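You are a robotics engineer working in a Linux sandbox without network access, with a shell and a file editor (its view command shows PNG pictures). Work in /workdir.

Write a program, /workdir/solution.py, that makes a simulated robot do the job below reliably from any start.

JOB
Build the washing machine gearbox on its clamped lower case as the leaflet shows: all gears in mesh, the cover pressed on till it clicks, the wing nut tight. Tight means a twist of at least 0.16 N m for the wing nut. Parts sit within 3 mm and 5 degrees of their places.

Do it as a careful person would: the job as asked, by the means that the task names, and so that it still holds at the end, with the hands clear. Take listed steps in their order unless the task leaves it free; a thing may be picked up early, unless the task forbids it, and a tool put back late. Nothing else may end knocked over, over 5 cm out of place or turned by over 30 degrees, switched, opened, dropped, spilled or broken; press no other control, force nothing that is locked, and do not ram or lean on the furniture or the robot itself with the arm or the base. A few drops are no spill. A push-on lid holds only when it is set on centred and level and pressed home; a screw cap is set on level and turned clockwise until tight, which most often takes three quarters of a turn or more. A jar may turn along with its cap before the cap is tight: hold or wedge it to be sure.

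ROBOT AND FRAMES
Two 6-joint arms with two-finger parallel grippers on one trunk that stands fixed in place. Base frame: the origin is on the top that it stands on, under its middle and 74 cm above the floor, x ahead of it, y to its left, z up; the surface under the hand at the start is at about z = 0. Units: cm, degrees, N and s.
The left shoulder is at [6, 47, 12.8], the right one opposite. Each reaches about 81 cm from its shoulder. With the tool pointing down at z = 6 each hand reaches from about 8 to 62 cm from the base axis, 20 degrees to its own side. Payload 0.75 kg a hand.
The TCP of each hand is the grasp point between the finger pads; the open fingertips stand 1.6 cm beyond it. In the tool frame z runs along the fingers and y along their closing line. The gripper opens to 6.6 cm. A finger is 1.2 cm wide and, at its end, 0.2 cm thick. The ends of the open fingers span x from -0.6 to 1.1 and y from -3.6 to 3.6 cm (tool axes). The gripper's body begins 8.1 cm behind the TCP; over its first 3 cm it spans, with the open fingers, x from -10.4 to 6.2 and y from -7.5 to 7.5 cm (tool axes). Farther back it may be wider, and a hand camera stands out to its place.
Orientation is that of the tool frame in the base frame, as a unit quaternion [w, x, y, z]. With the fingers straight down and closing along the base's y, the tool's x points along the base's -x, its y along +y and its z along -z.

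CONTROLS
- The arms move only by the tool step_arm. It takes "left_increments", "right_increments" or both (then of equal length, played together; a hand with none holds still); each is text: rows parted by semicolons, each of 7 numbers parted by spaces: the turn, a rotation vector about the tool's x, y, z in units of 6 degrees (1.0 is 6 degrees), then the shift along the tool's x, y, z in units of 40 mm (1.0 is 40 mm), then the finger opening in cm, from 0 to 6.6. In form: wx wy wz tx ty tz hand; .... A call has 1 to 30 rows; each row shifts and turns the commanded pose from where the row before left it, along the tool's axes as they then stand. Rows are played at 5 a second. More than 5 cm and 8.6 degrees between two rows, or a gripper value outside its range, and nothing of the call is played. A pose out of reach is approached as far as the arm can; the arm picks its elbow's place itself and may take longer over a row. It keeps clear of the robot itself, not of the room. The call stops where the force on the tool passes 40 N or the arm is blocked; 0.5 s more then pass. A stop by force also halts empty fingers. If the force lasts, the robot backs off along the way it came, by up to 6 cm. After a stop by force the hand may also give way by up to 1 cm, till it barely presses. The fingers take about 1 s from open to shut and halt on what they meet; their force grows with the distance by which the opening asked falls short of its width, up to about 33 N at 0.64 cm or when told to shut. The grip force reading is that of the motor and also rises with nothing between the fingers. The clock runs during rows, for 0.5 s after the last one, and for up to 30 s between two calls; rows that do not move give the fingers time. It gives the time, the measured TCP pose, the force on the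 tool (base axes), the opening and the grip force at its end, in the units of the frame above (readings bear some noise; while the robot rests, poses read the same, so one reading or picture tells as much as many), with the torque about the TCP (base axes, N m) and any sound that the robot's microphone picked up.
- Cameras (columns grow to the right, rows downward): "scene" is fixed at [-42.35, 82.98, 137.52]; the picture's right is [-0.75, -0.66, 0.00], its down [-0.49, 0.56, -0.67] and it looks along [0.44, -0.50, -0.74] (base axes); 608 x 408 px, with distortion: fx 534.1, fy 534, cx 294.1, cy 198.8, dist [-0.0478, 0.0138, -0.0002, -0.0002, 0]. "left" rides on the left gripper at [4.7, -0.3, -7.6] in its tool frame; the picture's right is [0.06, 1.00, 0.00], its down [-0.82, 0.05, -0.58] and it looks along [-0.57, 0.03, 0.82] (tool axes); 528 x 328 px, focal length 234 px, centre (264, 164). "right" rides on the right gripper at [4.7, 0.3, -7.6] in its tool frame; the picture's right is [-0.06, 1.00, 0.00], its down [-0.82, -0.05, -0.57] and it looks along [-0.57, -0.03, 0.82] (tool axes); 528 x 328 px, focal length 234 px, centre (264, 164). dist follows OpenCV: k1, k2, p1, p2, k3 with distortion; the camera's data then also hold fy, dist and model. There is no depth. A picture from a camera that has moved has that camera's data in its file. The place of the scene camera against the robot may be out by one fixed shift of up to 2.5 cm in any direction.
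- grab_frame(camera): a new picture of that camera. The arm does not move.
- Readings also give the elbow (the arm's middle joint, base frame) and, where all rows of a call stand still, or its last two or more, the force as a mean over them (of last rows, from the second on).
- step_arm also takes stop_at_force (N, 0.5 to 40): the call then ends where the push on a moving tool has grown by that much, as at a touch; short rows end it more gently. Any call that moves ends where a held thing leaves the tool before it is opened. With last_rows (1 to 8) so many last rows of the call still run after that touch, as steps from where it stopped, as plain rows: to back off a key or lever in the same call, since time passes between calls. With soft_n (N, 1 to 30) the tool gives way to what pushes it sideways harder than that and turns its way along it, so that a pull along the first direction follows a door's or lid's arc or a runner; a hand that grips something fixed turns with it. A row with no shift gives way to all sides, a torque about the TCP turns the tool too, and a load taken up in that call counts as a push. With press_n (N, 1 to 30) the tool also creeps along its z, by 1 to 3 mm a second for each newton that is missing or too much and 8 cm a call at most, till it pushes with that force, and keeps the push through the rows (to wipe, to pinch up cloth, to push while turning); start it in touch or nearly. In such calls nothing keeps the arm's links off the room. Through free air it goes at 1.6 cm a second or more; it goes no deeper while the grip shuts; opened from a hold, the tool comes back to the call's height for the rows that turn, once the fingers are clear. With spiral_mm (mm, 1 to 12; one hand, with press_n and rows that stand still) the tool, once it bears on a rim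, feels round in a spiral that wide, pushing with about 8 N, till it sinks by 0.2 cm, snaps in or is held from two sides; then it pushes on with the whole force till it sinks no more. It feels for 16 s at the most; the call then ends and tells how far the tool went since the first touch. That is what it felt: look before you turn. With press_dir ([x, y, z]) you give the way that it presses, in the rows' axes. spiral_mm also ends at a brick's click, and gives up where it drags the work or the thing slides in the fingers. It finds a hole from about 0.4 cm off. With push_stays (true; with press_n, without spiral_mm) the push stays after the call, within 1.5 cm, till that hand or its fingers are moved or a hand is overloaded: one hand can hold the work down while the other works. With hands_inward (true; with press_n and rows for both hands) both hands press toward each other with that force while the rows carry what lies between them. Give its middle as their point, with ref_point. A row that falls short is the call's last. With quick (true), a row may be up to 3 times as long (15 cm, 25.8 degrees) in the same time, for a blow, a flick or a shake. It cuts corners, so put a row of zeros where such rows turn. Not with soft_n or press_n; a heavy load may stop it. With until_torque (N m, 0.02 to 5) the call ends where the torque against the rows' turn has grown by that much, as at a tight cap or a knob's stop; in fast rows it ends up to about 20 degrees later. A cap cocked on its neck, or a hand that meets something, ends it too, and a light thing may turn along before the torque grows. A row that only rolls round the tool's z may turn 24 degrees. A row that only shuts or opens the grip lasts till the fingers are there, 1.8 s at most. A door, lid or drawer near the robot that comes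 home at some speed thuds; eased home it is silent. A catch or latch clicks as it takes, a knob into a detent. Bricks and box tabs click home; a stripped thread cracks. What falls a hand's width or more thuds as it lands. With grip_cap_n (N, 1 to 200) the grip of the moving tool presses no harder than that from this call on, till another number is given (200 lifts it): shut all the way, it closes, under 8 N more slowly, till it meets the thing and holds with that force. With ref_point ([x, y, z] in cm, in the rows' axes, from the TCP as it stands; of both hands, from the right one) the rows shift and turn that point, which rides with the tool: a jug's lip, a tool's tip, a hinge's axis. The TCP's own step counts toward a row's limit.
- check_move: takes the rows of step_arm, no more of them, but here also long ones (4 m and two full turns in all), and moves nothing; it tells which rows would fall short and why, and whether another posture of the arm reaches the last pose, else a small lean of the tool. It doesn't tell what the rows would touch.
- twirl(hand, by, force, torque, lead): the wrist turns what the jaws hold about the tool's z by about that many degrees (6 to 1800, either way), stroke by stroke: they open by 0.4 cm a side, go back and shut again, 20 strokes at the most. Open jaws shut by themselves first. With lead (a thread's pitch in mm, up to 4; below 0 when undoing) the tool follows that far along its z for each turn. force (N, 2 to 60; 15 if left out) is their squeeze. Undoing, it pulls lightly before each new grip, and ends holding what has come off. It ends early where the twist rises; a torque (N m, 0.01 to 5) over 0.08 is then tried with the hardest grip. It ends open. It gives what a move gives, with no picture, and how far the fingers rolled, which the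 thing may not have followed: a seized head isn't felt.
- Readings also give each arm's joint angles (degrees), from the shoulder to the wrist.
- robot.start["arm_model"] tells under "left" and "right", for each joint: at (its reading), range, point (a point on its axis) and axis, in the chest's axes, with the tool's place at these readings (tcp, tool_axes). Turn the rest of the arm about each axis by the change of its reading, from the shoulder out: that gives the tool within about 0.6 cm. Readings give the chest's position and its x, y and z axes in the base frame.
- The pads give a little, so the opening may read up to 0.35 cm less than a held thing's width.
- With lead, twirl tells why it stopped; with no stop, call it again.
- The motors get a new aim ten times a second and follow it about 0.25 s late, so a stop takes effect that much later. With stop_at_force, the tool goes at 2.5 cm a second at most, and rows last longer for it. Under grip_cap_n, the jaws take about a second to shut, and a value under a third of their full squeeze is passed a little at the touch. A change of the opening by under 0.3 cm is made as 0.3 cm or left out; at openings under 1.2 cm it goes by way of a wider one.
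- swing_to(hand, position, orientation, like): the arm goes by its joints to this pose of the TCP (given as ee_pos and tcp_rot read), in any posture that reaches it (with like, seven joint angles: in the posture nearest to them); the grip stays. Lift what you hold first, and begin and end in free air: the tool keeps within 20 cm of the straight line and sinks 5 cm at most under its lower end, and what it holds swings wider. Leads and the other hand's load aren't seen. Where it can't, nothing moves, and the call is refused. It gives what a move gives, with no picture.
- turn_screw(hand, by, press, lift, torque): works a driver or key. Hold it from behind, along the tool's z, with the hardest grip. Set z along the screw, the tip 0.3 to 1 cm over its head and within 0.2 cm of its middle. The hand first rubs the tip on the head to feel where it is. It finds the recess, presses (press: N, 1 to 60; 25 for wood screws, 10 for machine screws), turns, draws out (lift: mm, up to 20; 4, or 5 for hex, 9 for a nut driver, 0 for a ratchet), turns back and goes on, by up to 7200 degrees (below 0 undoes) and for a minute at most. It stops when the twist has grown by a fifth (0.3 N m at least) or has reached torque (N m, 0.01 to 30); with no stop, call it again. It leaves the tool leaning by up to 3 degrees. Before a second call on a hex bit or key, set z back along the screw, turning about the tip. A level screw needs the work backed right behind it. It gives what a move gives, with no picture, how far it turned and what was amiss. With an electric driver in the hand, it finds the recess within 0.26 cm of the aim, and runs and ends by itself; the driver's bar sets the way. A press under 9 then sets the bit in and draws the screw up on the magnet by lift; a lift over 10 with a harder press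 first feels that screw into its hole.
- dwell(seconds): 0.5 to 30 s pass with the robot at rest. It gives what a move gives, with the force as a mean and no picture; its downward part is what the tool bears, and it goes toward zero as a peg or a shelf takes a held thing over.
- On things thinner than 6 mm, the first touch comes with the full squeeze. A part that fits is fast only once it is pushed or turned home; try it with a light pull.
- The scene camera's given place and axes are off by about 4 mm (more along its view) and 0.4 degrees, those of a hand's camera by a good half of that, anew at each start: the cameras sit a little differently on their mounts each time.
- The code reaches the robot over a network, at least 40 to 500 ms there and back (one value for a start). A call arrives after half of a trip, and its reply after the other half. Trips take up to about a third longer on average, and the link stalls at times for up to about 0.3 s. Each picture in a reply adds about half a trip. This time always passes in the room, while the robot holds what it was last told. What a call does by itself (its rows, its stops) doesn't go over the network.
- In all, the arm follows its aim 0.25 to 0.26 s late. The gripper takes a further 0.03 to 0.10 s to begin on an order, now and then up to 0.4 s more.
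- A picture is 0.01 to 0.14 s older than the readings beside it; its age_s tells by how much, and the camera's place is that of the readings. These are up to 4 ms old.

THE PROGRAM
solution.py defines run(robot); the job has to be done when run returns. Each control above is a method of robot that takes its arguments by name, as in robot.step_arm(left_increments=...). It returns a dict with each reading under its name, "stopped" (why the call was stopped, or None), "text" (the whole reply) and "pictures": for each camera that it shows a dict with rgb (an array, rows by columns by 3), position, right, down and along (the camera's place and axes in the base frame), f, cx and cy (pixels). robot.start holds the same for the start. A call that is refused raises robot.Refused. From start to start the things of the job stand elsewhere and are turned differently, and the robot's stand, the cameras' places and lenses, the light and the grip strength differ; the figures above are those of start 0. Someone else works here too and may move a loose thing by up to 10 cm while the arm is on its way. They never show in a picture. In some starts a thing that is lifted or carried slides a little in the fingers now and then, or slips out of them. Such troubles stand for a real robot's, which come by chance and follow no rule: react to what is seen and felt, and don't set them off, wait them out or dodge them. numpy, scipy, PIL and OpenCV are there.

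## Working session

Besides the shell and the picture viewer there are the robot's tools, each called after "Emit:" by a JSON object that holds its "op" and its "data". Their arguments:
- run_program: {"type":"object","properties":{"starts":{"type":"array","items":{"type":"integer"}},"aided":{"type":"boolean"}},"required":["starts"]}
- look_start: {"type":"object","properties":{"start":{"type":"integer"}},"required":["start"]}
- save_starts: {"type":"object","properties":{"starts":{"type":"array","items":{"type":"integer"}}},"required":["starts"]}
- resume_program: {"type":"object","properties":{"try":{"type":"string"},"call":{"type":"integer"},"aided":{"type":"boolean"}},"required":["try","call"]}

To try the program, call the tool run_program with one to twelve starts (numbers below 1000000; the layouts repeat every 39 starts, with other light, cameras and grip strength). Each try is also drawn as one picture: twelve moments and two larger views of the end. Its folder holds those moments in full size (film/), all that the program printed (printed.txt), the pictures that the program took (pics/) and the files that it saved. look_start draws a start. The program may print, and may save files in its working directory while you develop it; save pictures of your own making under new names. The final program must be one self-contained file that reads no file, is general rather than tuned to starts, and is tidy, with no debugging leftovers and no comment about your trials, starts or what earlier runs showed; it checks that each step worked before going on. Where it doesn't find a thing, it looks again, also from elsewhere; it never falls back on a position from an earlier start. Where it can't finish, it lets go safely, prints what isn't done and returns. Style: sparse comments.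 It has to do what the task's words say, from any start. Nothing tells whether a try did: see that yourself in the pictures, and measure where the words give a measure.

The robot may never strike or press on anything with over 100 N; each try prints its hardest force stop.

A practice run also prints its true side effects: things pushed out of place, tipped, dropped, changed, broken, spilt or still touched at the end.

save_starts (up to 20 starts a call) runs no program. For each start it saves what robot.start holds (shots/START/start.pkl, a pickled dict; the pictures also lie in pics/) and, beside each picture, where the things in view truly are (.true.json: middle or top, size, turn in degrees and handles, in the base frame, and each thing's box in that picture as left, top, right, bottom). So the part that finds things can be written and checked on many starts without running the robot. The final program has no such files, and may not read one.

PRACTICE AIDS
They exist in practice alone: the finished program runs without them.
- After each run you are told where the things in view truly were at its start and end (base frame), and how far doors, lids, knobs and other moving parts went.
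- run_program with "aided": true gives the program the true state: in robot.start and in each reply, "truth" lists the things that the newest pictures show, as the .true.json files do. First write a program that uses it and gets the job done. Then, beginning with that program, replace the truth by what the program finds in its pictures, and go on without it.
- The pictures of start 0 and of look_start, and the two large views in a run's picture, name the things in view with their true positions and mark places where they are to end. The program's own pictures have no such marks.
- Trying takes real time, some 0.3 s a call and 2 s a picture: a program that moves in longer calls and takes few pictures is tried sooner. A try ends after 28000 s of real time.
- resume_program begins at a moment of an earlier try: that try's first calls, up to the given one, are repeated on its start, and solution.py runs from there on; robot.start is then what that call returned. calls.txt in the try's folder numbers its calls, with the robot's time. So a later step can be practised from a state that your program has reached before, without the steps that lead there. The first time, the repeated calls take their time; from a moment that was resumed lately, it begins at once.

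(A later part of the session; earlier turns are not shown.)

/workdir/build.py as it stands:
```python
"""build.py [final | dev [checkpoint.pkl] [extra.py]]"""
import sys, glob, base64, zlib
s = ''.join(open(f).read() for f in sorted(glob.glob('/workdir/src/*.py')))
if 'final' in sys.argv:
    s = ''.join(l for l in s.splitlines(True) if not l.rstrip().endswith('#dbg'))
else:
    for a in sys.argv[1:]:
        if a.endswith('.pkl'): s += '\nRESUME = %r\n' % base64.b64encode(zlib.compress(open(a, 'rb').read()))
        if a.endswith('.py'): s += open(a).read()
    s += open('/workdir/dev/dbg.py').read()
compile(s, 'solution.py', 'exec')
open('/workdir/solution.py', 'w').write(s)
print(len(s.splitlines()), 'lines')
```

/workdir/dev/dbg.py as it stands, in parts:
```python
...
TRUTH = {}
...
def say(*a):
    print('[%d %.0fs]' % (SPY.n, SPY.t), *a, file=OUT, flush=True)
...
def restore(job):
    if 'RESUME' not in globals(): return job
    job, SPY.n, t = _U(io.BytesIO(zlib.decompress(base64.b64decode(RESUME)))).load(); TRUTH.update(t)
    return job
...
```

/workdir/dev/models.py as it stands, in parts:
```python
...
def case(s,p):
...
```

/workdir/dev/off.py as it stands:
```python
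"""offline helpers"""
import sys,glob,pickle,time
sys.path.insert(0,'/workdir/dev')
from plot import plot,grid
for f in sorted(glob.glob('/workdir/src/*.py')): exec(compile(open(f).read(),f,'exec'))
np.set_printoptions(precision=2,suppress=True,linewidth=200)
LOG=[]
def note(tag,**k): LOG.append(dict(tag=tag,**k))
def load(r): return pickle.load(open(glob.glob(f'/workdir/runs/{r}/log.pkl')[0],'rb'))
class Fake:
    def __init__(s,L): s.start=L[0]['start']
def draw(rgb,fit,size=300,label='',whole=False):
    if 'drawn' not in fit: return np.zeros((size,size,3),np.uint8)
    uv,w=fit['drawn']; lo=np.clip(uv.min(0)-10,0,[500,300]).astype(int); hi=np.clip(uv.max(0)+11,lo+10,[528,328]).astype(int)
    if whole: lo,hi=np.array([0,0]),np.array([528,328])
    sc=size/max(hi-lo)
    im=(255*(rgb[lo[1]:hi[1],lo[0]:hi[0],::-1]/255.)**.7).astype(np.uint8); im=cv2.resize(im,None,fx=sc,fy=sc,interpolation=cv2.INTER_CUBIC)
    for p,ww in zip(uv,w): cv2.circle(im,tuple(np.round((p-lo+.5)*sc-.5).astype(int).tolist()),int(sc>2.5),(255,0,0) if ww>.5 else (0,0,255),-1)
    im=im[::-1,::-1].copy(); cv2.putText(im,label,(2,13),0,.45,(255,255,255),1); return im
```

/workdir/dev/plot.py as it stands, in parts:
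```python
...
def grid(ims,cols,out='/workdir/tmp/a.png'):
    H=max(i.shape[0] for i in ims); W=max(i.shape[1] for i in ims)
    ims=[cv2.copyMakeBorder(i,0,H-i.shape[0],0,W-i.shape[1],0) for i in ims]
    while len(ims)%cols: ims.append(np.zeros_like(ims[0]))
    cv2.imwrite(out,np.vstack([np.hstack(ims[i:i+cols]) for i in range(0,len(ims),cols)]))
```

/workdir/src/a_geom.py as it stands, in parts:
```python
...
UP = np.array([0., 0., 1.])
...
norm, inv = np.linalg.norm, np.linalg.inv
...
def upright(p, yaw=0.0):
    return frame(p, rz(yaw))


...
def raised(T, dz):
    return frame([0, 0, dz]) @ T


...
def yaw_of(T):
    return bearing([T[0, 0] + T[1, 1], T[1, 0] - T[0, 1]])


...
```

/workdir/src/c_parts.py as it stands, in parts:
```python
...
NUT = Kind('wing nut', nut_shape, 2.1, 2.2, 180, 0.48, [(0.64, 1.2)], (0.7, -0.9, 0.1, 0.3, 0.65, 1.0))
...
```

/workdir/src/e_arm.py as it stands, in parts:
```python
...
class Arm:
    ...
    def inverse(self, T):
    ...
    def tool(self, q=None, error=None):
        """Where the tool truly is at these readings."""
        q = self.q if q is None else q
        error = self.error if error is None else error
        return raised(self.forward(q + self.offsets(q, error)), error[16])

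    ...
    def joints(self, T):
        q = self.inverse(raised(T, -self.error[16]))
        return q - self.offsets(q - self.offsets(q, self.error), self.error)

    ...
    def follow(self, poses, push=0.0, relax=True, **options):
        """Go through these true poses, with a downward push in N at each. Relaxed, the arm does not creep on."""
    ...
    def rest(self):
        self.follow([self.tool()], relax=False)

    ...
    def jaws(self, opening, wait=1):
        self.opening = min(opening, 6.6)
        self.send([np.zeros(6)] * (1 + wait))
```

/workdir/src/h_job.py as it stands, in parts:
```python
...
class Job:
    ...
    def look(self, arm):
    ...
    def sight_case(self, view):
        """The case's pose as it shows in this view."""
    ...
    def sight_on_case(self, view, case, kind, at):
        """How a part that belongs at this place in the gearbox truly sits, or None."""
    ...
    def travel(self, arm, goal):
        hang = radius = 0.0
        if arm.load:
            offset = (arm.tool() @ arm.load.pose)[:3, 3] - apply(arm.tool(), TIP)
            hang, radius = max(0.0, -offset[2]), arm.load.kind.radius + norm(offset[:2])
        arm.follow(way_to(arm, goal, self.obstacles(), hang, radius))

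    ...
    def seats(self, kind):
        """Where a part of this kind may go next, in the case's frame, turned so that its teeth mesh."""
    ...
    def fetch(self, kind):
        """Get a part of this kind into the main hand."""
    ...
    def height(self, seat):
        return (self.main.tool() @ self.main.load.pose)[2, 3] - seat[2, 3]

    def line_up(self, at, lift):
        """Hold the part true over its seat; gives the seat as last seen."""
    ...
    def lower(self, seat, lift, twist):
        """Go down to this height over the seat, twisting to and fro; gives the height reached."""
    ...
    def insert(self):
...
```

```bash
cd /workdir && cut -c1-170 runs/011_start0/say.txt
```

```text
[20 94s] survey misses []
[23 106s] seated square drive 0.66 [-0.99  0.6   2.16  0.01 -0.02  0.02]
[25 112s] seated square drive 0.58 [ 1.44  0.52  2.98 -0.05  0.01  0.02]
[27 116s] seated square drive 0.75 [-0.25  0.5  -0.07 -0.   -0.01 -0.  ]
[27 116s] ==== checkpoint planet carrier
[27 116s] plan planet carrier [31.36  9.3 ] cost 0.5
[37 136s] grasp planet carrier right miss [-0.04 -0.13 -0.01] q [66. 52. 46. -1. 73. -2.] {T [0.06 0.14 0.05] yaw 0 tilt 0/0.0 foot 0.0}
[38 137s] width 4.95
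[40 139s] held 0.69 [-0.13 -0.22 -0.11  0.   -0.03 -0.08] {T [0.12 0.15 0.07] yaw 1 tilt 0/0.4 foot 1.1}
[44 148s] line up [ 0.1  -0.02  0.46] {T [0.23 0.09 0.11] yaw 1 tilt 0/0.2 foot 5.0}
[47 152s] line up [-0.05 -0.06  0.01] {T [0.29 0.08 0.09] yaw 0 tilt 1/0.4 foot 4.5}
[50 160s] lower 1.30 -> 1.24 [-0.41  0.05 -0.13  0.01 -0.21] [-2.4, -5.5, -3.7]
[55 171s] lower 0.02 -> 0.08 [-0.05 -0.33  0.06  0.01  0.01] [-2.1, -3.3, -2.8]
[56 173s] lower -0.30 -> -0.06 [ 0.05 -0.3   0.32  0.08  0.03] [0.8, 1.0, 2.4]
[57 173s] down {T [0.21 0.11 0.2 ] yaw 1 tilt 0/0.0 foot 2.2}
[61 179s] seated planet carrier 0.70 [-0.14 -0.86  0.45  0.04  0.02 -0.06]
[61 179s] TRUTH {T [0.21 0.1  0.2 ] yaw 1 tilt 0/0.0 foot 2.2}
[61 179s] ==== checkpoint planet gear
[61 179s] plan planet gear [ 27.23 -12.6 ] cost 0.0
[68 192s] grasp planet gear right miss [-0.05 -0.02  0.03] q [ 59.  18. 104.  -2.  57.   9.] {T [0.21 0.01 0.  ] yaw -15 tilt 0/0.0 foot 0.0}
[69 194s] width 1.60
[71 196s] held 0.61 [-0.19  0.8   0.94 -0.02 -0.02  0.06] {T [ 0.21 -0.02 -0.06] yaw 14 tilt 0/0.9 foot 1.5}
[73 201s] line up [0.03 0.11 0.6 ] {T [ 0.24  0.21 -0.18] yaw 14 tilt 1/0.9 foot 6.0}
[78 209s] line up [0.05 0.09 0.08] {T [ 0.21  0.21 -0.13] yaw -15 tilt 0/0.4 foot 5.5}
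[87 228s] lower 1.65 -> 1.88 [-0.01 -0.11 -0.12 -0.02 -0.01] [-3.1, -6.6, -2.0]
[88 233s] lower -0.30 -> 0.23 [ 0.18 -0.43  0.21  0.1  -0.03] [-4.4, -7.3, -1.7]
[89 233s] slid [-0.64  0.57  4.96 -0.04 -0.04 -0.02]
[89 233s] down {T [0.26 0.19 0.17] yaw -11 tilt 0/0.0 foot 3.0}
[93 238s] seated planet gear 0.62 [ 0.   -0.73  5.6  -0.   -0.05  0.21]
[93 238s] TRUTH {T [0.25 0.08 0.17] yaw -11 tilt 0/0.0 foot 3.0}
[93 238s] ==== checkpoint planet gear
[93 238s] plan planet gear [14.47  9.32] cost 0.1
[101 254s] grasp planet gear right miss [ 0.01  0.05 -0.06] q [82. 52. 44. -2. 82. -2.] {T [0.04 0.11 0.  ] yaw 15 tilt 0/0.0 foot 0.0}
[102 256s] width 1.68
[104 258s] held 0.59 [0.25 0.35 0.14 0.01 0.1  0.01] {T [ 0.06  0.15 -0.05] yaw 15 tilt 0/0.3 foot 1.5}
[106 264s] line up [ 0.02 -0.1   0.49] {T [ 0.31  0.26 -0.13] yaw 15 tilt 0/0.4 foot 5.9}
[111 273s] line up [ 0.07 -0.02 -0.12] {T [ 0.27  0.25 -0.2 ] yaw 15 tilt 1/0.1 foot 5.2}
[118 288s] lower 1.65 -> 1.51 [ 0.05 -0.07  0.02 -0.01  0.02] [0.6, -0.1, 0.4]
[119 293s] lower -0.30 -> 0.30 [ 0.36  0.05  0.32  0.01 -0.04] [-9.7, -11.1, -2.6]
[120 293s] down {T [0.14 0.25 0.17] yaw -15 tilt 0/0.0 foot 3.0}
[124 298s] seated planet gear 0.58 [-0.   -0.18  1.24 -0.03 -0.01  0.23]
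[124 298s] TRUTH {T [0.15 0.26 0.17] yaw -15 tilt 0/0.0 foot 3.0}
[124 298s] ==== checkpoint planet gear
[124 298s] plan planet gear [30.29 -2.52] cost 0.2
[132 313s] grasp planet gear right miss [0.01 0.03 0.04] q [62. 36. 73. -2. 69.  1.] {T [0.11 0.15 0.  ] yaw 15 tilt 0/0.0 foot 0.0}
[133 314s] width 1.56
[135 316s] held 0.62 [0.25 0.65 9.8  0.   0.01 0.03] {T [ 0.23  0.19 -0.02] yaw 15 tilt 0/0.8 foot 1.8}
[137 320s] line up [-0.18  0.03  0.69] {T [0.15 0.15 0.05] yaw -15 tilt 1/0.5 foot 6.1}
[142 328s] line up [-0.1   0.03 -0.23] {T [ 0.18  0.13 -0.01] yaw 15 tilt 1/0.4 foot 5.2}
[148 342s] lower 1.65 -> 1.47 [-0.08  0.16 -0.01  0.01  0.  ] [-0.8, -3.6, -1.8]
[149 346s] lower -0.30 -> 0.19 [-0.06 -0.33  0.49  0.1  -0.02] [-3.1, -4.9, 3.2]
[150 346s] down {T [0.16 0.19 0.17] yaw 13 tilt 0/0.0 foot 3.0}
[154 351s] seated planet gear 0.60 [-0.1   0.57 -0.27 -0.01 -0.07  0.25]
[154 351s] TRUTH {T [0.16 0.09 0.17] yaw 13 tilt 0/0.0 foot 3.0}
[154 351s] ==== checkpoint planet gear
[154 351s] plan planet gear [29.12 20.45] cost inf
[154 351s] stage left [27.5 -4.5] cost 0.8
[162 371s] grasp planet gear left miss [0.01 0.02 0.  ] q [-49.  10. 116.   1.  55.   4.] {T [-0.04  0.17  0.  ] yaw -15 tilt 0/0.0 foot 0.0}
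[163 373s] width 1.60
[165 375s] held 0.73 [ 0.33 -0.04  0.02 -0.02  0.04  0.11] {T [-0.01  0.11 -0.08] yaw -15 tilt 0/0.2 foot 1.6}
[172 388s] plan planet gear [27.56 -4.51] cost 0.0
[182 412s] grasp planet gear right miss [-0.01 -0.03 -0.01] q [64. 31. 83. -2. 65. -2.] {T [0.17 0.14 0.  ] yaw 15 tilt 0/0.0 foot 0.0}
[183 414s] width 1.56
[185 416s] held 0.64 [-0.82  0.96 -6.35 -0.02  0.   -0.03] {T [0.2  0.17 0.04] yaw 14 tilt 0/1.0 foot 1.5}
[187 421s] line up [ 0.03 -0.04  0.65] {T [ 0.22  0.21 -0.04] yaw 14 tilt 1/0.5 foot 6.1}
[192 428s] line up [ 0.07  0.   -0.03] {T [ 0.16  0.14 -0.05] yaw 14 tilt 1/0.2 foot 5.4}
[197 440s] lower 1.65 -> 1.82 [ 0.07 -0.25  0.13  0.03 -0.04] [-3.5, -3.3, -1.8]
[198 445s] lower -0.30 -> 0.17 [ 0.23 -0.27 -0.04  0.08 -0.03] [-2.0, -2.0, 0.2]
[199 445s] down {T [0.26 0.15 0.17] yaw 14 tilt 0/0.0 foot 3.0}
[203 450s] seated planet gear 0.60 [ 0.83 -0.3  -0.99  0.07  0.01  0.24]
[203 450s] TRUTH {T [0.26 0.15 0.17] yaw 13 tilt 0/0.0 foot 3.0}
[203 450s] ==== checkpoint sun gear shaft
[203 450s] plan sun gear shaft [19.75 -0.25] cost 0.0
[213 470s] grasp sun gear shaft right miss [ 0.06 -0.03 -0.01] q [74. 32. 78. -2. 68.  2.] {T [0.06 0.05 0.  ] yaw 2 tilt 0/0.0 foot 0.0}
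[214 472s] width 1.09
[216 474s] held 0.59 [ 0.44  0.26 -0.19 -0.01  0.08 -0.17] {T [0.14 0.06 0.15] yaw 2 tilt 0/0.1 foot 1.2}
[218 479s] slid [-0.81 -0.11  2.38  0.02  0.01 -0.16]
[218 479s] line up [-0.07 -0.16  0.25] {T [0.15 0.14 0.16] yaw -1 tilt 1/1.1 foot 6.1}
[223 487s] line up [ 0.03 -0.07  0.04] {T [0.13 0.16 0.18] yaw -0 tilt 1/0.9 foot 5.9}
[231 504s] lower 1.80 -> 1.59 [-0.1  -0.06  0.31  0.02 -0.04] [1.9, 3.4, 1.2]
[236 515s] lower 1.00 -> 0.90 [ 0.01  0.14  0.19 -0.02  0.01] [1.6, 2.1, 0.1]
[237 519s] lower -0.30 -> -0.11 [ 0.26 -0.14  0.22  0.01  0.04] [3.5, 3.9, 7.8]
[238 519s] down {T [0.13 0.14 0.17] yaw 1 tilt 0/0.0 foot 3.0}
[242 525s] seated sun gear shaft 0.54 [ 0.39 -0.38  1.99  0.01 -0.02  0.15]
[242 525s] TRUTH {T [0.13 0.14 0.17] yaw 1 tilt 0/0.0 foot 3.0}
[242 525s] ==== checkpoint ring gear
[242 525s] plan ring gear [45.67 26.06] cost inf
[242 525s] stage left [20.   1.5] cost 1.3
[254 561s] grasp ring gear left miss [-0.02  0.04 -0.06] q [-23.  31.  84.   1.  65.  36.] {T [-0.05  0.45  0.  ] yaw 70 tilt 0/0.0 foot 0.0}
[255 562s] width 1.09
[257 564s] slid [ 0.26  0.3  -7.78 -0.24  0.24 -0.1 ]
[257 564s] held 0.79 [ 0.27  0.29 -7.77 -0.24  0.24 -0.1 ] {T [-0.07  0.25  0.06] yaw 31 tilt 0/0.5 foot 1.4}
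[264 580s] plan ring gear [20.04  1.47] cost 0.0
[276 616s] grasp ring gear right miss [-0.01  0.03 -0.04] q [75. 28. 90. -2. 61. 93.] {T [-0.03 -0.12  0.  ] yaw -19 tilt 0/0.0 foot 0.0}
[277 617s] width 1.09
[279 620s] held 0.71 [-0.14  0.08 -1.92 -0.04  0.11 -0.1 ] {T [ 0.   -0.14  0.12] yaw -19 tilt 0/0.4 foot 1.4}
[281 625s] line up [-0.04 -0.14  0.63] {T [0.14 0.18 0.12] yaw -19 tilt 0/0.4 foot 12.1}
[286 633s] line up [-0.09 -0.08  0.04] {T [0.19 0.13 0.13] yaw -19 tilt 0/0.1 foot 11.4}
[290 643s] lower 7.40 -> 7.40 [-0.04 -0.09  0.2  -0.03  0.  ] [7.8, 8.0, 0.4]
[295 655s] lower 1.95 -> 1.88 [ 0.11 -0.05 -0.07 -0.04  0.13] [7.2, 8.9, -0.3]
[297 660s] lower 1.00 -> 1.00 [ 0.08  0.06  0.15 -0.05  0.01] [7.1, 7.2, -0.6]
[298 664s] lower -0.30 -> 0.03 [ 0.22  0.37  0.36 -0.12  0.13] [4.5, 5.2, -0.4]
[299 664s] down {T [0.23 0.25 0.2 ] yaw -19 tilt 0/0.0 foot 3.0}
[303 670s] seated ring gear 0.65 [  0.47   0.18 -40.39  -0.09   0.14   0.14]
[303 670s] TRUTH {T [0.22 0.25 0.2 ] yaw -19 tilt 0/0.0 foot 3.0}
[303 670s] ==== checkpoint cover
[303 670s] plan cover [ 39.79 -29.35] cost 0.0
[312 697s] grasp cover right miss [ 0.   -0.02  0.  ] q [ 28.  15. 109.  -2.  55.  51.] {T [0.22 0.19 0.05] yaw 60 tilt 0/0.0 foot 0.0}
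[313 698s] width 2.65
[315 701s] held 0.76 [-0.21 -0.38 -1.07 -0.03  0.02  0.01] {T [0.25 0.1  0.01] yaw 61 tilt 0/0.3 foot 1.4}
[319 710s] line up [-0.08  0.    0.64] {T [0.19 0.14 0.16] yaw 60 tilt 1/0.4 foot 11.9}
[324 718s] line up [0.01 0.01 0.05] {T [0.21 0.14 0.15] yaw 59 tilt 0/0.1 foot 11.4}
[329 730s] lower 5.85 -> 5.74 [ 0.36  0.37 -0.   -0.15  0.06] [0.3, 1.7, -2.8]
[334 740s] lower 2.40 -> 1.88 [ 0.39  0.27 -0.2  -0.08  0.08] [2.3, 4.0, 1.1]
[339 751s] lower 0.35 -> 0.25 [ 0.23  0.33  0.08 -0.05  0.05] [-1.9, -2.7, 4.6]
[340 754s] lower -0.30 -> 0.21 [-0.14 -0.31  0.06  0.02 -0.02] [1.6, 3.8, 14.7]
[341 754s] slid [-0.03  0.01  5.37 -0.01 -0.    0.02]
[341 754s] down {T [0.12 0.14 0.35] yaw 68 tilt 0/0.0 foot 4.7}
[342 756s] push 5 0.24 [-6.5, -8.6, 8.5]
[343 758s] push 10 0.22 [0.2, 0.4, 18.3]
[344 759s] TEXT None ['heard: snap']
[344 759s] push 15 0.12 [0.8, -0.8, 19.4]
[345 761s] push 20 0.11 [-4.6, -5.4, 21.6]
[346 762s] push 25 0.11 [-2.7, -3.9, 25.2]
[350 767s] seated cover 0.76 [ -0.11  -0.31 -57.06  -0.     0.01   0.14]
[350 767s] TRUTH {T [0.12 0.14 0.25] yaw 63 tilt 0/0.0 foot 4.6}
[350 767s] ==== checkpoint belt pulley
[350 767s] plan belt pulley [ 27.13 -23.2 ] cost 0.0
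[361 789s] grasp belt pulley right miss [-0.07  0.    0.09] q [ 50.   6. 124.  -2.  49.   6.] {T [ 0.23 -0.01  0.  ] yaw 0 tilt 0/0.0 foot 0.0}
[362 791s] width 2.89
[364 793s] held 0.76 [ 0.34 -0.46 -0.04  0.04  0.01 -0.06] {T [ 0.28 -0.02  0.1 ] yaw 0 tilt 0/0.7 foot 1.7}
[368 802s] line up [0.15 0.02 0.68] {T [0.09 0.14 0.07] yaw 0 tilt 1/0.1 foot 12.1}
[373 810s] line up [0.05 0.01 0.2 ] {T [0.08 0.12 0.09] yaw 0 tilt 1/0.1 foot 11.6}
[380 826s] lower 2.85 -> 2.83 [-0.2  -0.21  0.08  0.05 -0.12] [5.2, 7.2, 0.4]
[381 832s] lower -0.30 -> 0.03 [ 0.02 -0.13  0.19  0.12  0.04] [1.9, 1.5, 10.8]
[382 832s] down {T [0.2  0.23 0.2 ] yaw 0 tilt 1/0.0 foot 7.5}
[386 837s] seated belt pulley 0.81 [ 0.65 -0.63 -0.41  0.02  0.02  0.07]
[386 837s] TRUTH {T [0.1  0.13 0.2 ] yaw 0 tilt 0/0.0 foot 7.6}
[386 837s] ==== checkpoint wing nut
[386 837s] plan wing nut [ 18.51 -26.87] cost 1.1
[396 857s] grasp wing nut right miss [-0.02  0.03  0.03] q [ 58.  -7. 141.  -2.  44.  74.] {T [ 0.26 -0.15  0.  ] yaw 0 tilt 0/0.0 foot 0.0}
[397 859s] width 1.60
[399 862s] held 0.82 [-0.39 -0.93  0.12  0.   -0.03 -0.13] {T [ 0.19 -0.13  0.18] yaw 1 tilt 0/1.3 foot 1.5}
[401 867s] line up [-0.04  0.04  0.59] {T [0.12 0.08 0.16] yaw 0 tilt 1/0.4 foot 12.1}
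[405 874s] line up [-0.01  0.06 -0.1 ] {T [0.08 0.06 0.15] yaw 0 tilt 2/0.1 foot 11.4}
[406 878s] lower 0.65 -> 0.80 [-0.04  0.01  0.16 -0.   -0.05] [-3.4, -2.9, -1.9]
[407 882s] lower -0.30 -> 0.66 [-0.34 -1.14  0.21  0.15 -0.02] [3.1, 3.7, 10.4]
[408 882s] down {T [0.19 0.12 1.  ] yaw 0 tilt 0/0.0 foot 10.6}
[412 887s] seated wing nut 0.64 [-1.34 -0.62  0.08  0.   -0.02  0.82]
[412 887s] TRUTH {T [0.09 0.12 1.  ] yaw 0 tilt 0/0.0 foot 10.6}
```

View /workdir/runs/011_start0/film.png

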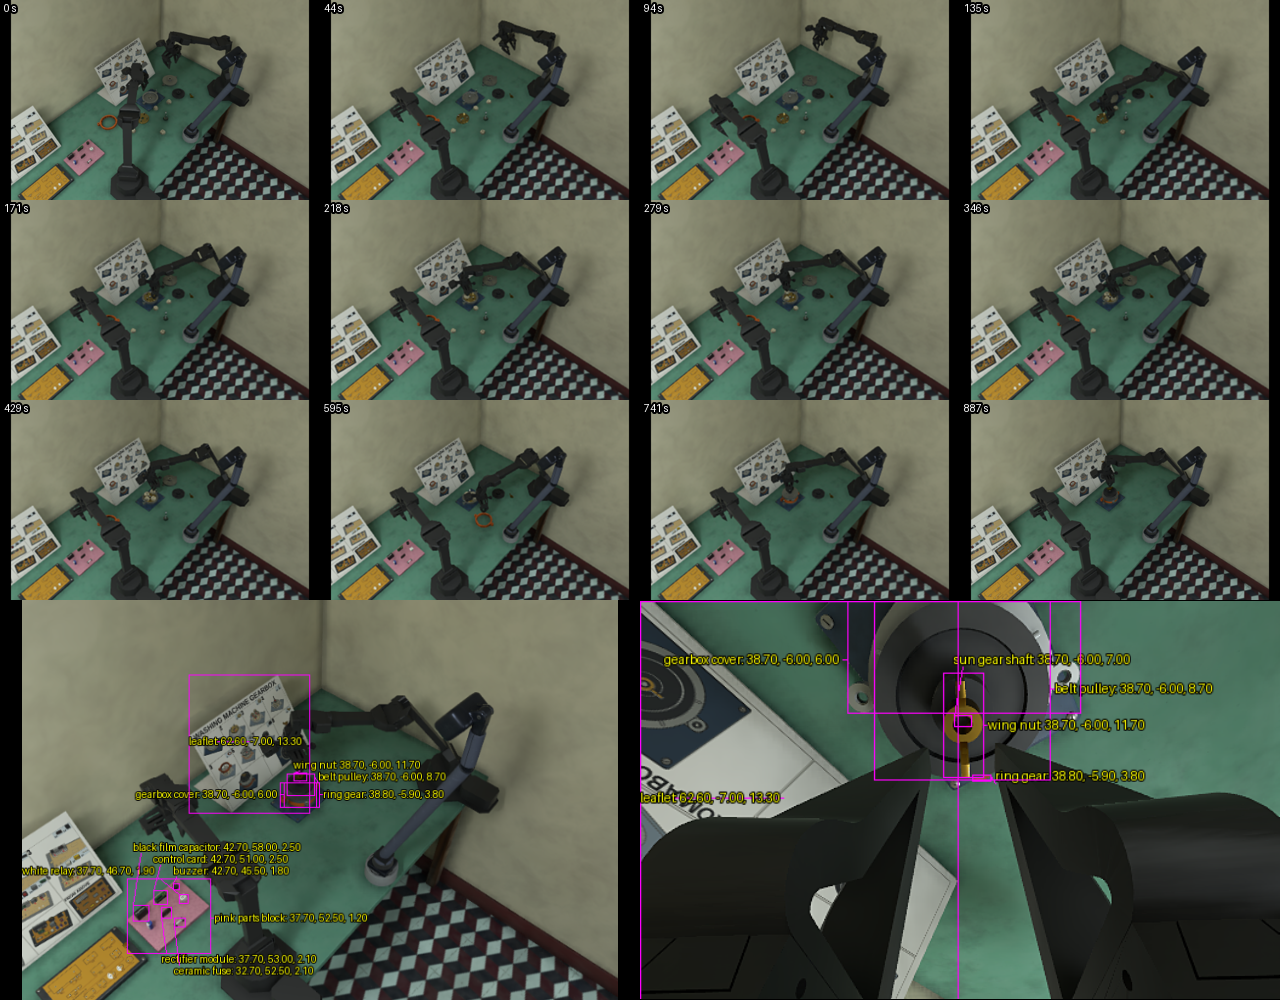

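```bash
cd /workdir && for s in 3 9 8; do echo "--- $s"; grep -v '^ \|^Trace\|^$' runs/011_start$s/say.txt | tail -n 9 | cut -c1-200; done
cat > dev/show.py <<'E'
"""show.py RUN FROM TO [filter] [whole]: fits between two call numbers"""
import sys; sys.path.insert(0,'/workdir/dev')
from off import *
ims=[]; whole='whole' in sys.argv; a=[x for x in sys.argv[1:] if x!='whole']
while a:
    run,lo,hi,flt=a[:4]; a=a[4:]
    for e in load(run):
        if e['tag']=='pic':
            pic=e
            if flt=='pic' and int(lo)<=e['n']<=int(hi):
                im=(255*(e['pic']['rgb'][::-1,::-1,::-1]/255.)**.75).astype(np.uint8).copy(); cv2.putText(im,'%s #%d'%(run,e['n']),(2,13),0,.45,(255,255,255),1); ims.append(im); whole=True
        if e['tag']=='fit' and int(lo)<=pic['n']<=int(hi) and (flt=='.' or flt in e['kind']):
            ims.append(draw(pic['pic']['rgb'],e['fit'],528 if whole else 260,'#%d %s %.2f %s %s'%(pic['n'],e['kind'][:12],e['fit']['score'],'%.1f'%e['colour'] if 'colour' in e else '','' if e.get('stands',1) else '!'),whole))
print(len(ims)); grid(ims[:24],min(len(ims),(3 if len(ims)>4 else 2) if whole else 6))
E
python3 dev/show.py 011_start3 85 99 . 011_start9 85 99 . 011_start0 62 93 planet 011_start0 213 242 sun
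```

```text
--- 3
[78 219s] lower -0.30 -> 0.20 [ 0.37 -0.26  0.15 -0.02 -0.02] [-2.4, -4.4, 14.3]
[79 219s] slid [-0.07  0.49 -5.16 -0.02 -0.02  0.01]
[79 219s] down {T [0.69 0.28 0.17] yaw 9 tilt 0/0.0 foot 3.0}
[83 224s] seated planet gear 0.67 [ 0.18 -0.05 -5.25  0.04 -0.05  0.25]
[83 224s] TRUTH {T [0.69 0.19 0.17] yaw 9 tilt 0/0.0 foot 3.0}
[83 224s] ==== checkpoint planet gear
[83 224s] plan planet gear [ 36.36 -25.08] cost 0.1
[89 235s] Traceback (most recent call last):
<run_path>.Trouble: the planet gear is not where it was
--- 9
[78 215s] lower -0.30 -> 0.14 [ 0.39 -0.1   0.48 -0.04  0.11] [0.4, -1.3, 16.6]
[79 215s] slid [-0.16  0.53 -6.81 -0.02 -0.11  0.04]
[79 215s] down {T [-0.08  0.21  0.17] yaw 7 tilt 0/0.0 foot 3.0}
[83 220s] seated planet gear 0.71 [ 0.11  0.24 -6.81 -0.01 -0.03  0.22]
[83 220s] TRUTH {T [-0.07  0.21  0.17] yaw 7 tilt 0/0.0 foot 3.0}
[83 220s] ==== checkpoint planet gear
[83 220s] plan planet gear [ 27.21 -34.04] cost 0.1
[89 232s] Traceback (most recent call last):
<run_path>.Trouble: the planet gear is not where it was
--- 8
[151 355s] ==== checkpoint planet gear
[151 355s] plan planet gear [37.72 -0.38] cost 0.1
[163 378s] grasp planet gear right miss [-0.   -0.05  0.04] q [ 55.  50.  47.   1.  86. -22.] {T [-0.54 -0.2   0.  ] yaw 14 tilt 0/0.0 foot 0.0}
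[164 380s] width 1.56
[166 382s] held 0.61 [ 0.6   0.98  8.81 -0.04 -0.1   0.02] {T [-0.59 -0.15 -0.04] yaw 14 tilt 1/1.5 foot 1.7}
[168 387s] line up [0.09 0.3  0.84] {T [-0.66 -0.22  0.01] yaw 14 tilt 1/0.3 foot 6.4}
[171 392s] TEXT stopped in row 4 (right hand): the held thing left the tool; the commanded pose is now the measured one ['stopped in row 4 (right hand): the held thing left the tool; the commanded pos
[171 392s] Traceback (most recent call last):
<run_path>.Trouble: the right arm stopped: stopped in row 4 (right hand): the held thing left the tool; the commanded pose is now the measured one
19
```

View /workdir/tmp/a.png

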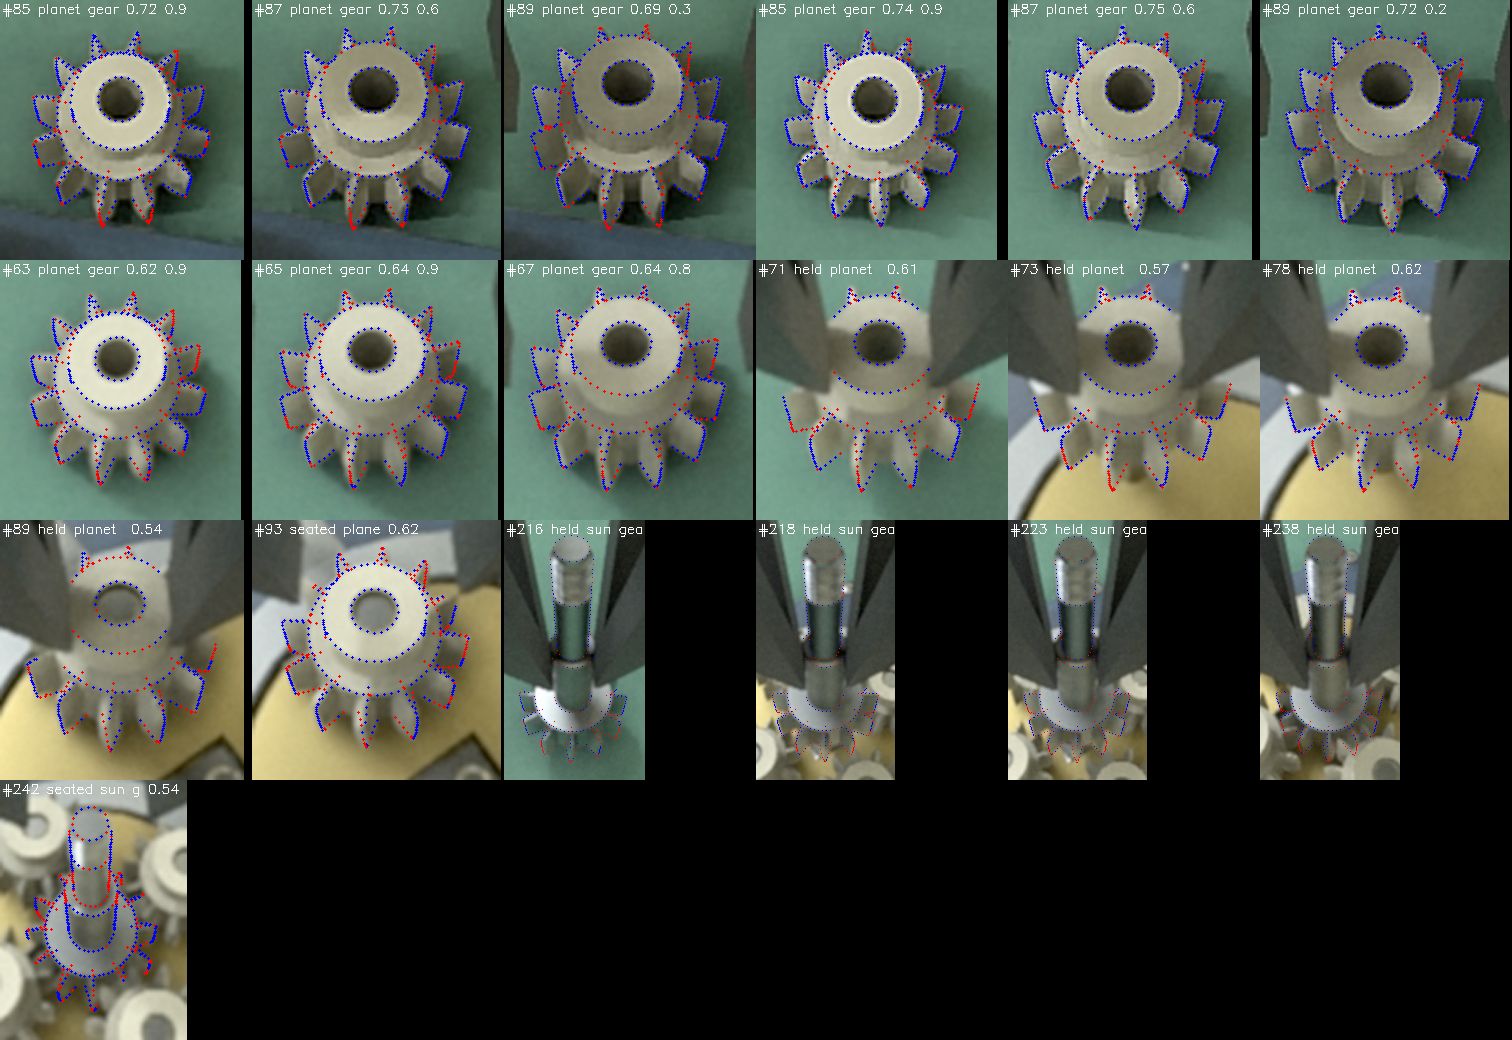

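```bash
cd /workdir && python3 dev/show.py 011_start0 23 23 gearbox 011_start0 27 27 gearbox 011_start0 47 47 gearbox 011_start0 61 61 gearbox 011_start0 242 242 gearbox 011_start0 286 286 . 011_start0 317 317 gearbox 011_start0 324 324 . 011_start0 373 373 gearbox 011_start0 405 405 gearbox whole; python3 - <<'E'
import sys; sys.path.insert(0,'/workdir/dev')
from off import *
for e in load('011_start0'):
    if e['tag']=='pic': n=e['n']
    if e['tag']=='fit' and e['kind']=='gearbox': print(n,'%.2f %.0f'%(e['fit']['score'],e['fit']['length']),e['rel'],end=' | ')
    if e['tag']=='view': err=e['error']
print(err)
E
```

```text
12
23 0.76 2092 [-0.19  0.05  0.33  0.18 -0.06  0.05] | 25 0.70 1822 [ 0.5  -0.03 -0.17  0.01  0.04  0.07] | 27 0.77 2089 [ 0.04 -0.28  0.07  0.06 -0.04  0.01] | 42 0.75 469 [ 0.1  -0.44  0.18  0.1  -0.07  0.04] | 44 0.72 1210 [-0.11 -0.36  0.01  0.1  -0.05  0.15] | 47 0.76 1192 [-0.01 -0.28 -0.04  0.05 -0.04  0.12] | 61 0.69 1996 [ 0.18 -0.15 -0.06  0.02 -0.01  0.13] | 73 0.74 1429 [-0.16 -0.12  0.22  0.04  0.    0.13] | 78 0.74 1465 [-0.13 -0.17  0.17  0.02 -0.01  0.1 ] | 93 0.69 1733 [-0.21 -0.06  0.15 -0.01  0.01  0.1 ] | 106 0.75 1790 [-0.21 -0.33 -0.01  0.02  0.02  0.08] | 111 0.75 1775 [-0.15 -0.25 -0.   -0.02 -0.02  0.06] | 124 0.69 2038 [0.43 0.1  0.01 0.02 0.02 0.05] | 137 0.72 2013 [ 0.33 -0.27 -0.13  0.01  0.02 -0.01] | 142 0.71 2020 [ 0.34 -0.29 -0.   -0.    0.01 -0.03] | 154 0.68 2346 [ 0.29 -0.05 -0.15 -0.02  0.   -0.02] | 187 0.81 1744 [-0.3   0.1   0.2   0.   -0.03  0.01] | 192 0.80 1746 [-0.19  0.12  0.08 -0.02  0.02  0.02] | 203 0.71 2040 [ 0.    0.02  0.15  0.01  0.01 -0.  ] | 218 0.72 1896 [-0.77 -0.54  0.19  0.05 -0.04  0.05] | 223 0.71 1935 [-0.72 -0.47  0.19  0.02 -0.02  0.04] | 242 0.73 2353 [-0.54 -0.05  0.33  0.01 -0.04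  0.09] | 281 0.70 1744 [ 0.03  0.16  0.13 -0.05  0.03  0.2 ] | 286 0.70 1733 [ 0.04  0.08  0.18 -0.    0.04  0.17] | 303 0.50 2406 [-0.3  -0.3   0.13  0.    0.04  0.02] | 317 0.00 0 [ 0.  0. -0. -0.  0.  0.] | 319 0.00 0 [ 0.  0. -0. -0.  0.  0.] | 324 0.00 0 [ 0.  0. -0. -0.  0.  0.] | 350 0.17 3879 [ 0.01 -0.45  0.15  0.05  0.   -0.06] | 366 0.80 128 [ 0.47  0.03 -0.01 -0.02  0.    0.04] | 368 0.52 514 [-0.36 -0.36  0.16  0.09 -0.1   0.11] | 373 0.51 553 [-0.1  -0.25  0.05  0.03 -0.05  0.07] | 386 0.32 1758 [-0.13 -0.38  0.17  0.05 -0.05  0.04] | 401 0.74 1651 [-0.3  -0.33  0.22  0.07 -0.03  0.09] | 405 0.75 1625 [-0.29 -0.27  0.12  0.04 -0.03  0.11] | 412 0.71 1812 [-0.06 -0.21 -0.04  0.01 -0.01  0.1 ] | [-1.04 -0.05 -0.22  1.63  1.15 -1.2  -0.07  0.11  0.21  0.39 -0.08 -0.35 -0.46  0.46  0.11 -0.13 -0.15]
```

View /workdir/tmp/a.png

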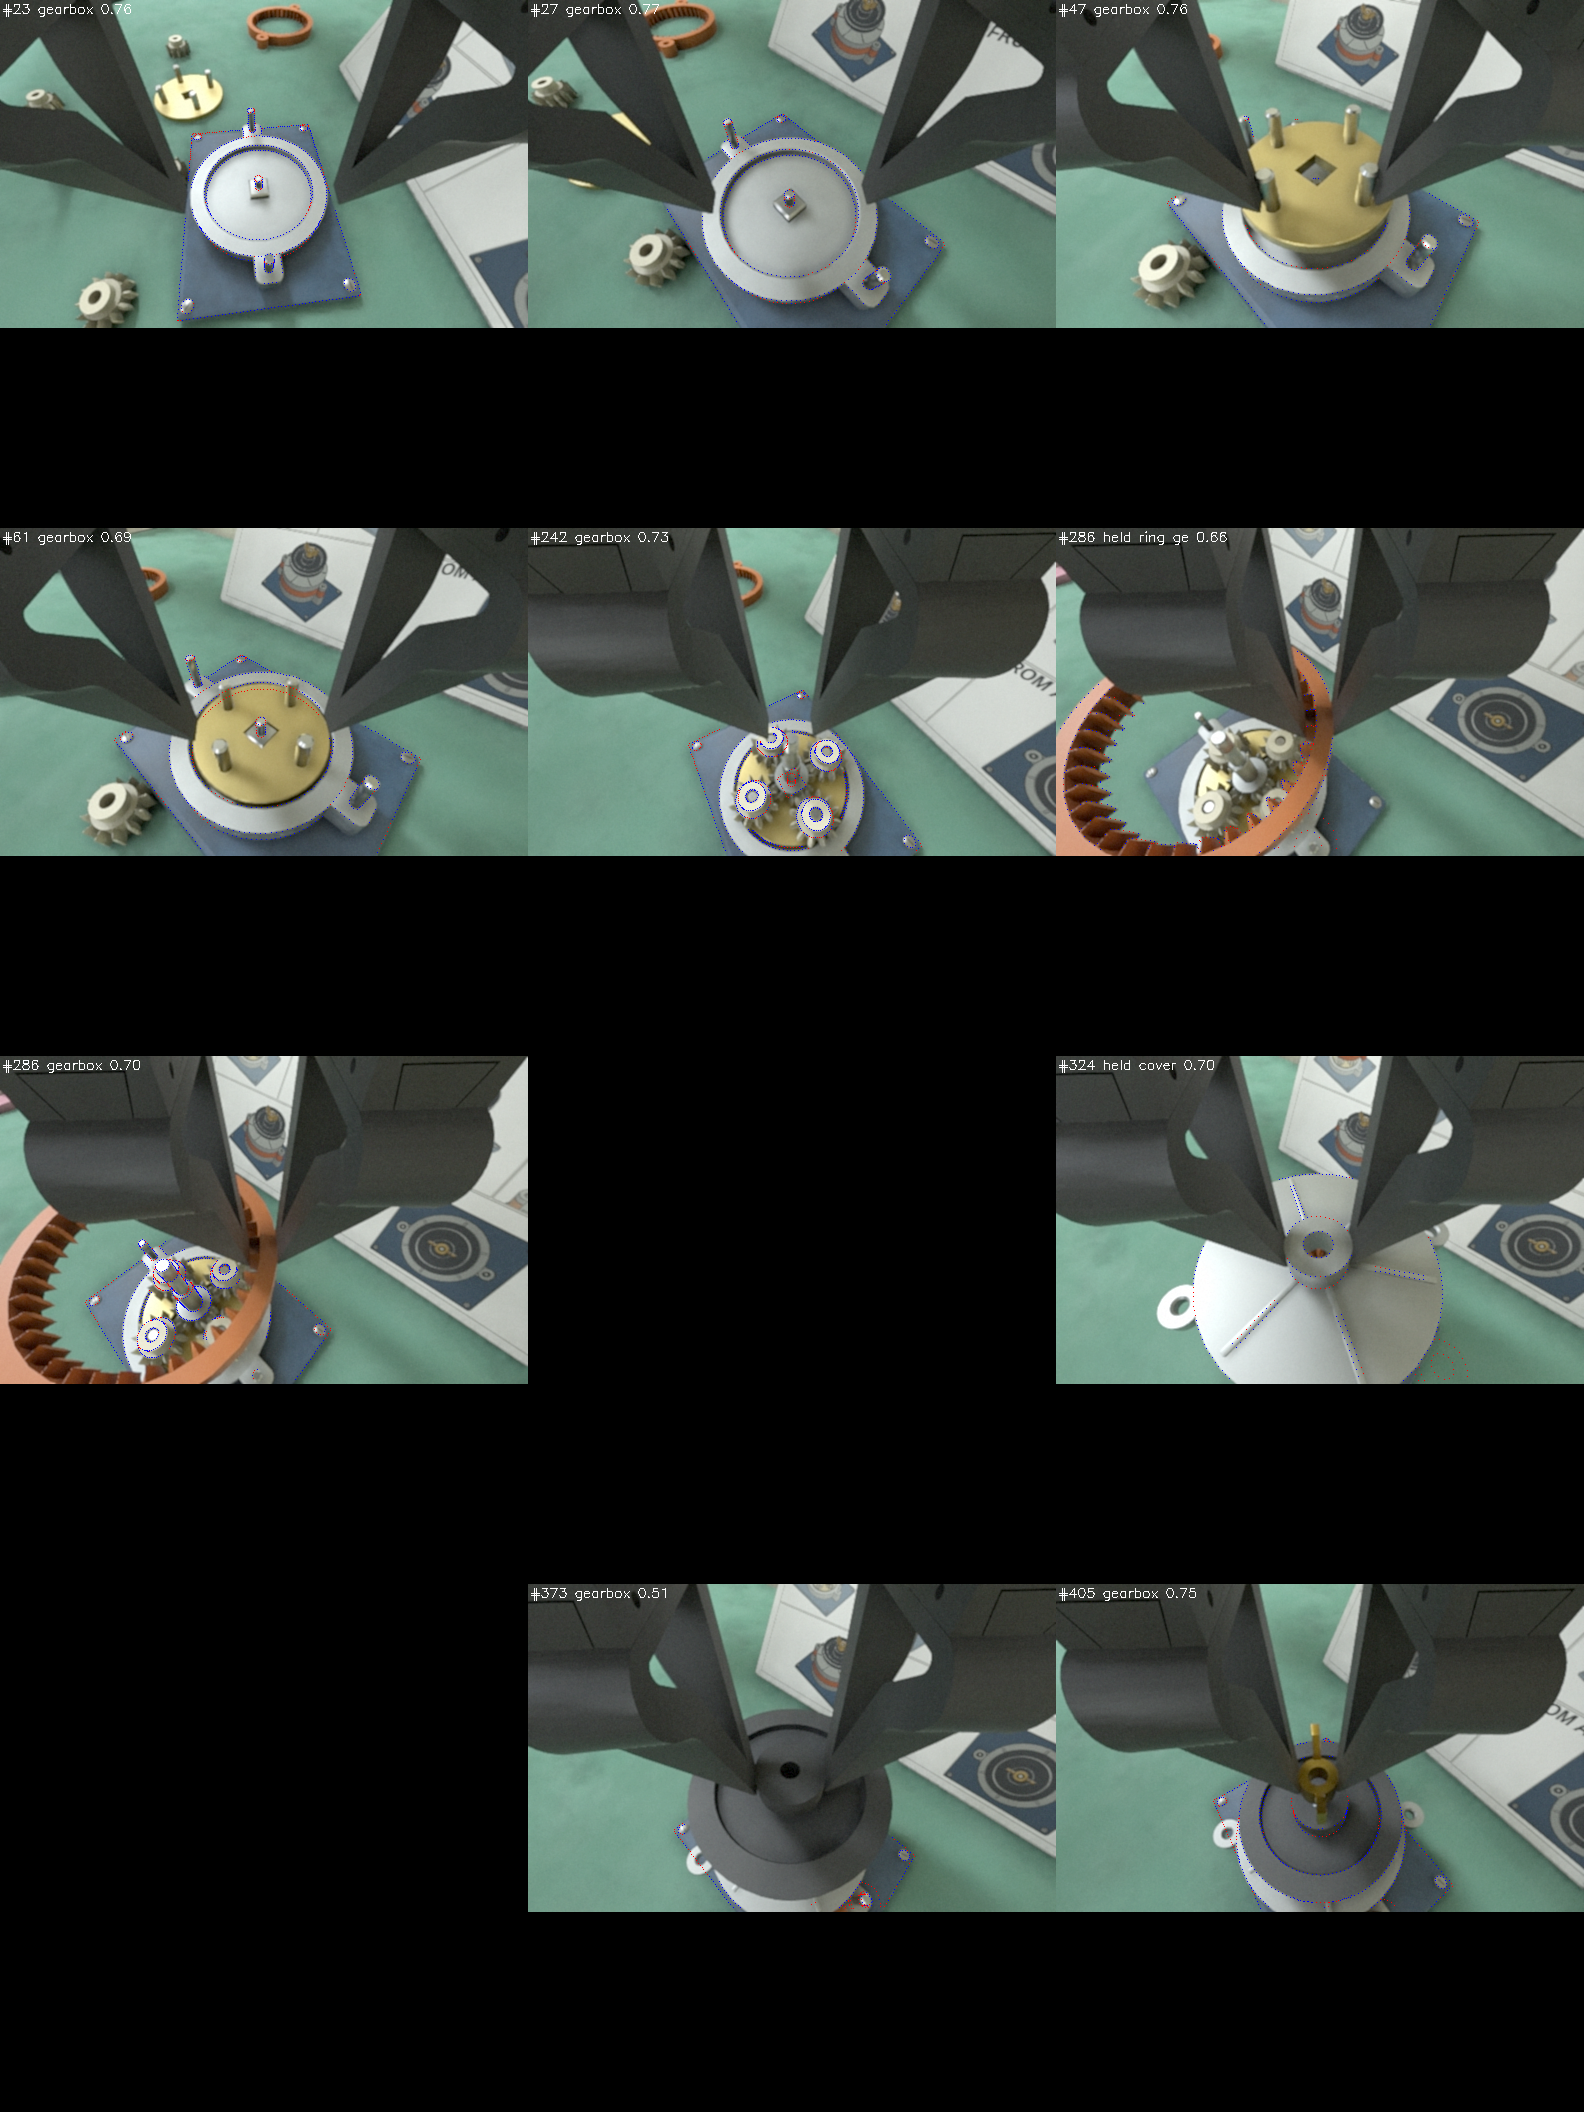

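```bash
cd /workdir && sed -i 's/return np.zeros((size,size,3),np.uint8)/return np.zeros((8,8,3),np.uint8)/' dev/off.py && cat > dev/x1.py <<'E'


def run(robot):
    job = restore(Job(robot)); arm = job.main
    NUT.seat = 9.7
    job.fetch(NUT)
    at = min(job.seats(NUT), key=lambda at: abs(arm.joints(job.case.pose @ at @ inv(arm.load.pose))[5] + 90))
    job.travel(arm, raised(job.case.pose @ at, 2.4) @ inv(arm.load.pose))
    seat = job.line_up(at, 1.6)
    job.lower(seat, 0.5, 0)
    G = inv(arm.load.pose); z = job.height(seat); arm.load = None
    def tq(): return arm.reply['right_wrist_torque'], arm.reply['right_contact_force'], 'q6 %.1f' % arm.q[5], 'w %.2f' % arm.width
    P = lambda a, z: seat @ upright(z * UP, -a) @ G
    done = False
    for k in range(18):
        try:
            arm.follow([P(a, z - 0.06 * a / 180) for a in np.arange(5, 181, 5)], relax=False, until_torque=0.08)
            say('stroke', k, *tq())
        except Trouble:
            say('stop', k, *tq())
            a0 = -yaw_of(inv(seat) @ arm.tool() @ inv(G))
            for j in range(1, 40):
                arm.follow([P(a0 + 3 * j - 1.5, z), P(a0 + 3 * j, z)], relax=False)
                say('  step', j, *tq(), 'lag %.2f' % (arm.inverse(arm.aim)[5] - arm.q[5]))
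                if abs(arm.reply['right_wrist_torque'][2]) > 0.7: break
            done = True
        arm.rest(); arm.jaws(5.6)
        view = job.look(arm)
        T = job.sight_on_case(view, job.sight_case(view), NUT, raised(at, z))
        say([(t['name'][:8], t['foot_top_z'][0], t['yaw']) for t in TRUTH['now'] if any(w in t['name'] for w in ('nut', 'sun', 'pull'))])
        if done: break
        z = max(z - 0.06, 0.05)
        arm.follow([P(a, z) for a in np.arange(180, -1, -7.5)])
        arm.jaws(0, 2)
E
python3 build.py runs/011_start0/ck_386.pkl dev/x1.py; tail -3 runs/011_start0/calls.txt
```

```text
1435 lines
410 884.7 s step_arm
411 887.1 s step_arm
412 887.2 s grab_frame
```

Emit:
{"op": "resume_program", "data": {"try": "011_start0", "call": 386, "aided": true}}

```text
start 0: the program ran to its end; ended at 837 s after 0 calls; force stops 0; side effects: none; picture: runs/012_start0/film.png
truly, at the start (base frame, cm): planet carrier middle [31.4, 9.4, 1.6], turned -66.0 degrees; planet gear middle [29.1, 20.6, 1.2], turned -68.0 degrees; planet gear middle [30.4, -2.4, 1.2], turned -14.0 degrees; planet gear middle [14.5, 9.4, 1.2], turned 40.0 degrees; planet gear middle [27.4, -12.6, 1.2], turned 21.0 degrees; sun gear shaft middle [19.9, -0.1, 4.0], turned -171.0 degrees; ring gear middle [45.6, 26.4, 0.8], turned 55.0 degrees; belt pulley middle [27.4, -23.2, 1.1], turned -93.0 degrees; gearbox cover middle [40.1, -29.2, 1.4], turned -98.0 degrees; wing nut middle [18.8, -27.0, 1.1], turned -15.0 degrees; leaflet middle [62.6, -7.0, 13.3], turned -88.0 degrees; buzzer middle [42.7, 45.5, 1.8], turned -90.0 degrees; white relay middle [37.7, 46.7, 1.9], turned -90.0 degrees
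truly, at the end (base frame, cm): planet carrier middle [38.7, -6.0, 3.8], turned -89.0 degrees; planet gear middle [38.8, -9.0, 4.2], turned -89.0 degrees; planet gear middle [35.7, -6.0, 4.2], turned -4.0 degrees; sun gear shaft middle [38.7, -6.0, 7.0], turned -178.0 degrees; ring gear middle [38.8, -5.9, 3.8], turned 70.0 degrees; belt pulley middle [38.7, -6.0, 8.7], turned -92.0 degrees; gearbox cover middle [38.7, -6.0, 6.0], turned -28.0 degrees; wing nut middle [18.8, -27.0, 1.1], turned -15.0 degrees; buzzer middle [42.7, 45.5, 1.8], turned -90.0 degrees; leaflet middle [62.6, -7.0, 13.3], turned -88.0 degrees; white relay middle [37.7, 46.7, 1.9], turned -90.0 degrees; control card middle [42.7, 51.0, 2.5], turned -90.0 degrees; rectifier module middle [37.7, 53.0, 2.1], turned -90.0 degrees; ceramic fuse middle [32.7, 52.5, 2.1], turned -90.0 degrees; pink parts block middle [37.7, 52.5, 1.2], turned -90.0 degrees; black film capacitor middle [42.7, 58.0, 2.5], turned -90.0 degrees
EXC KeyError('left')
wall 0 cpu 1 pics 0
```

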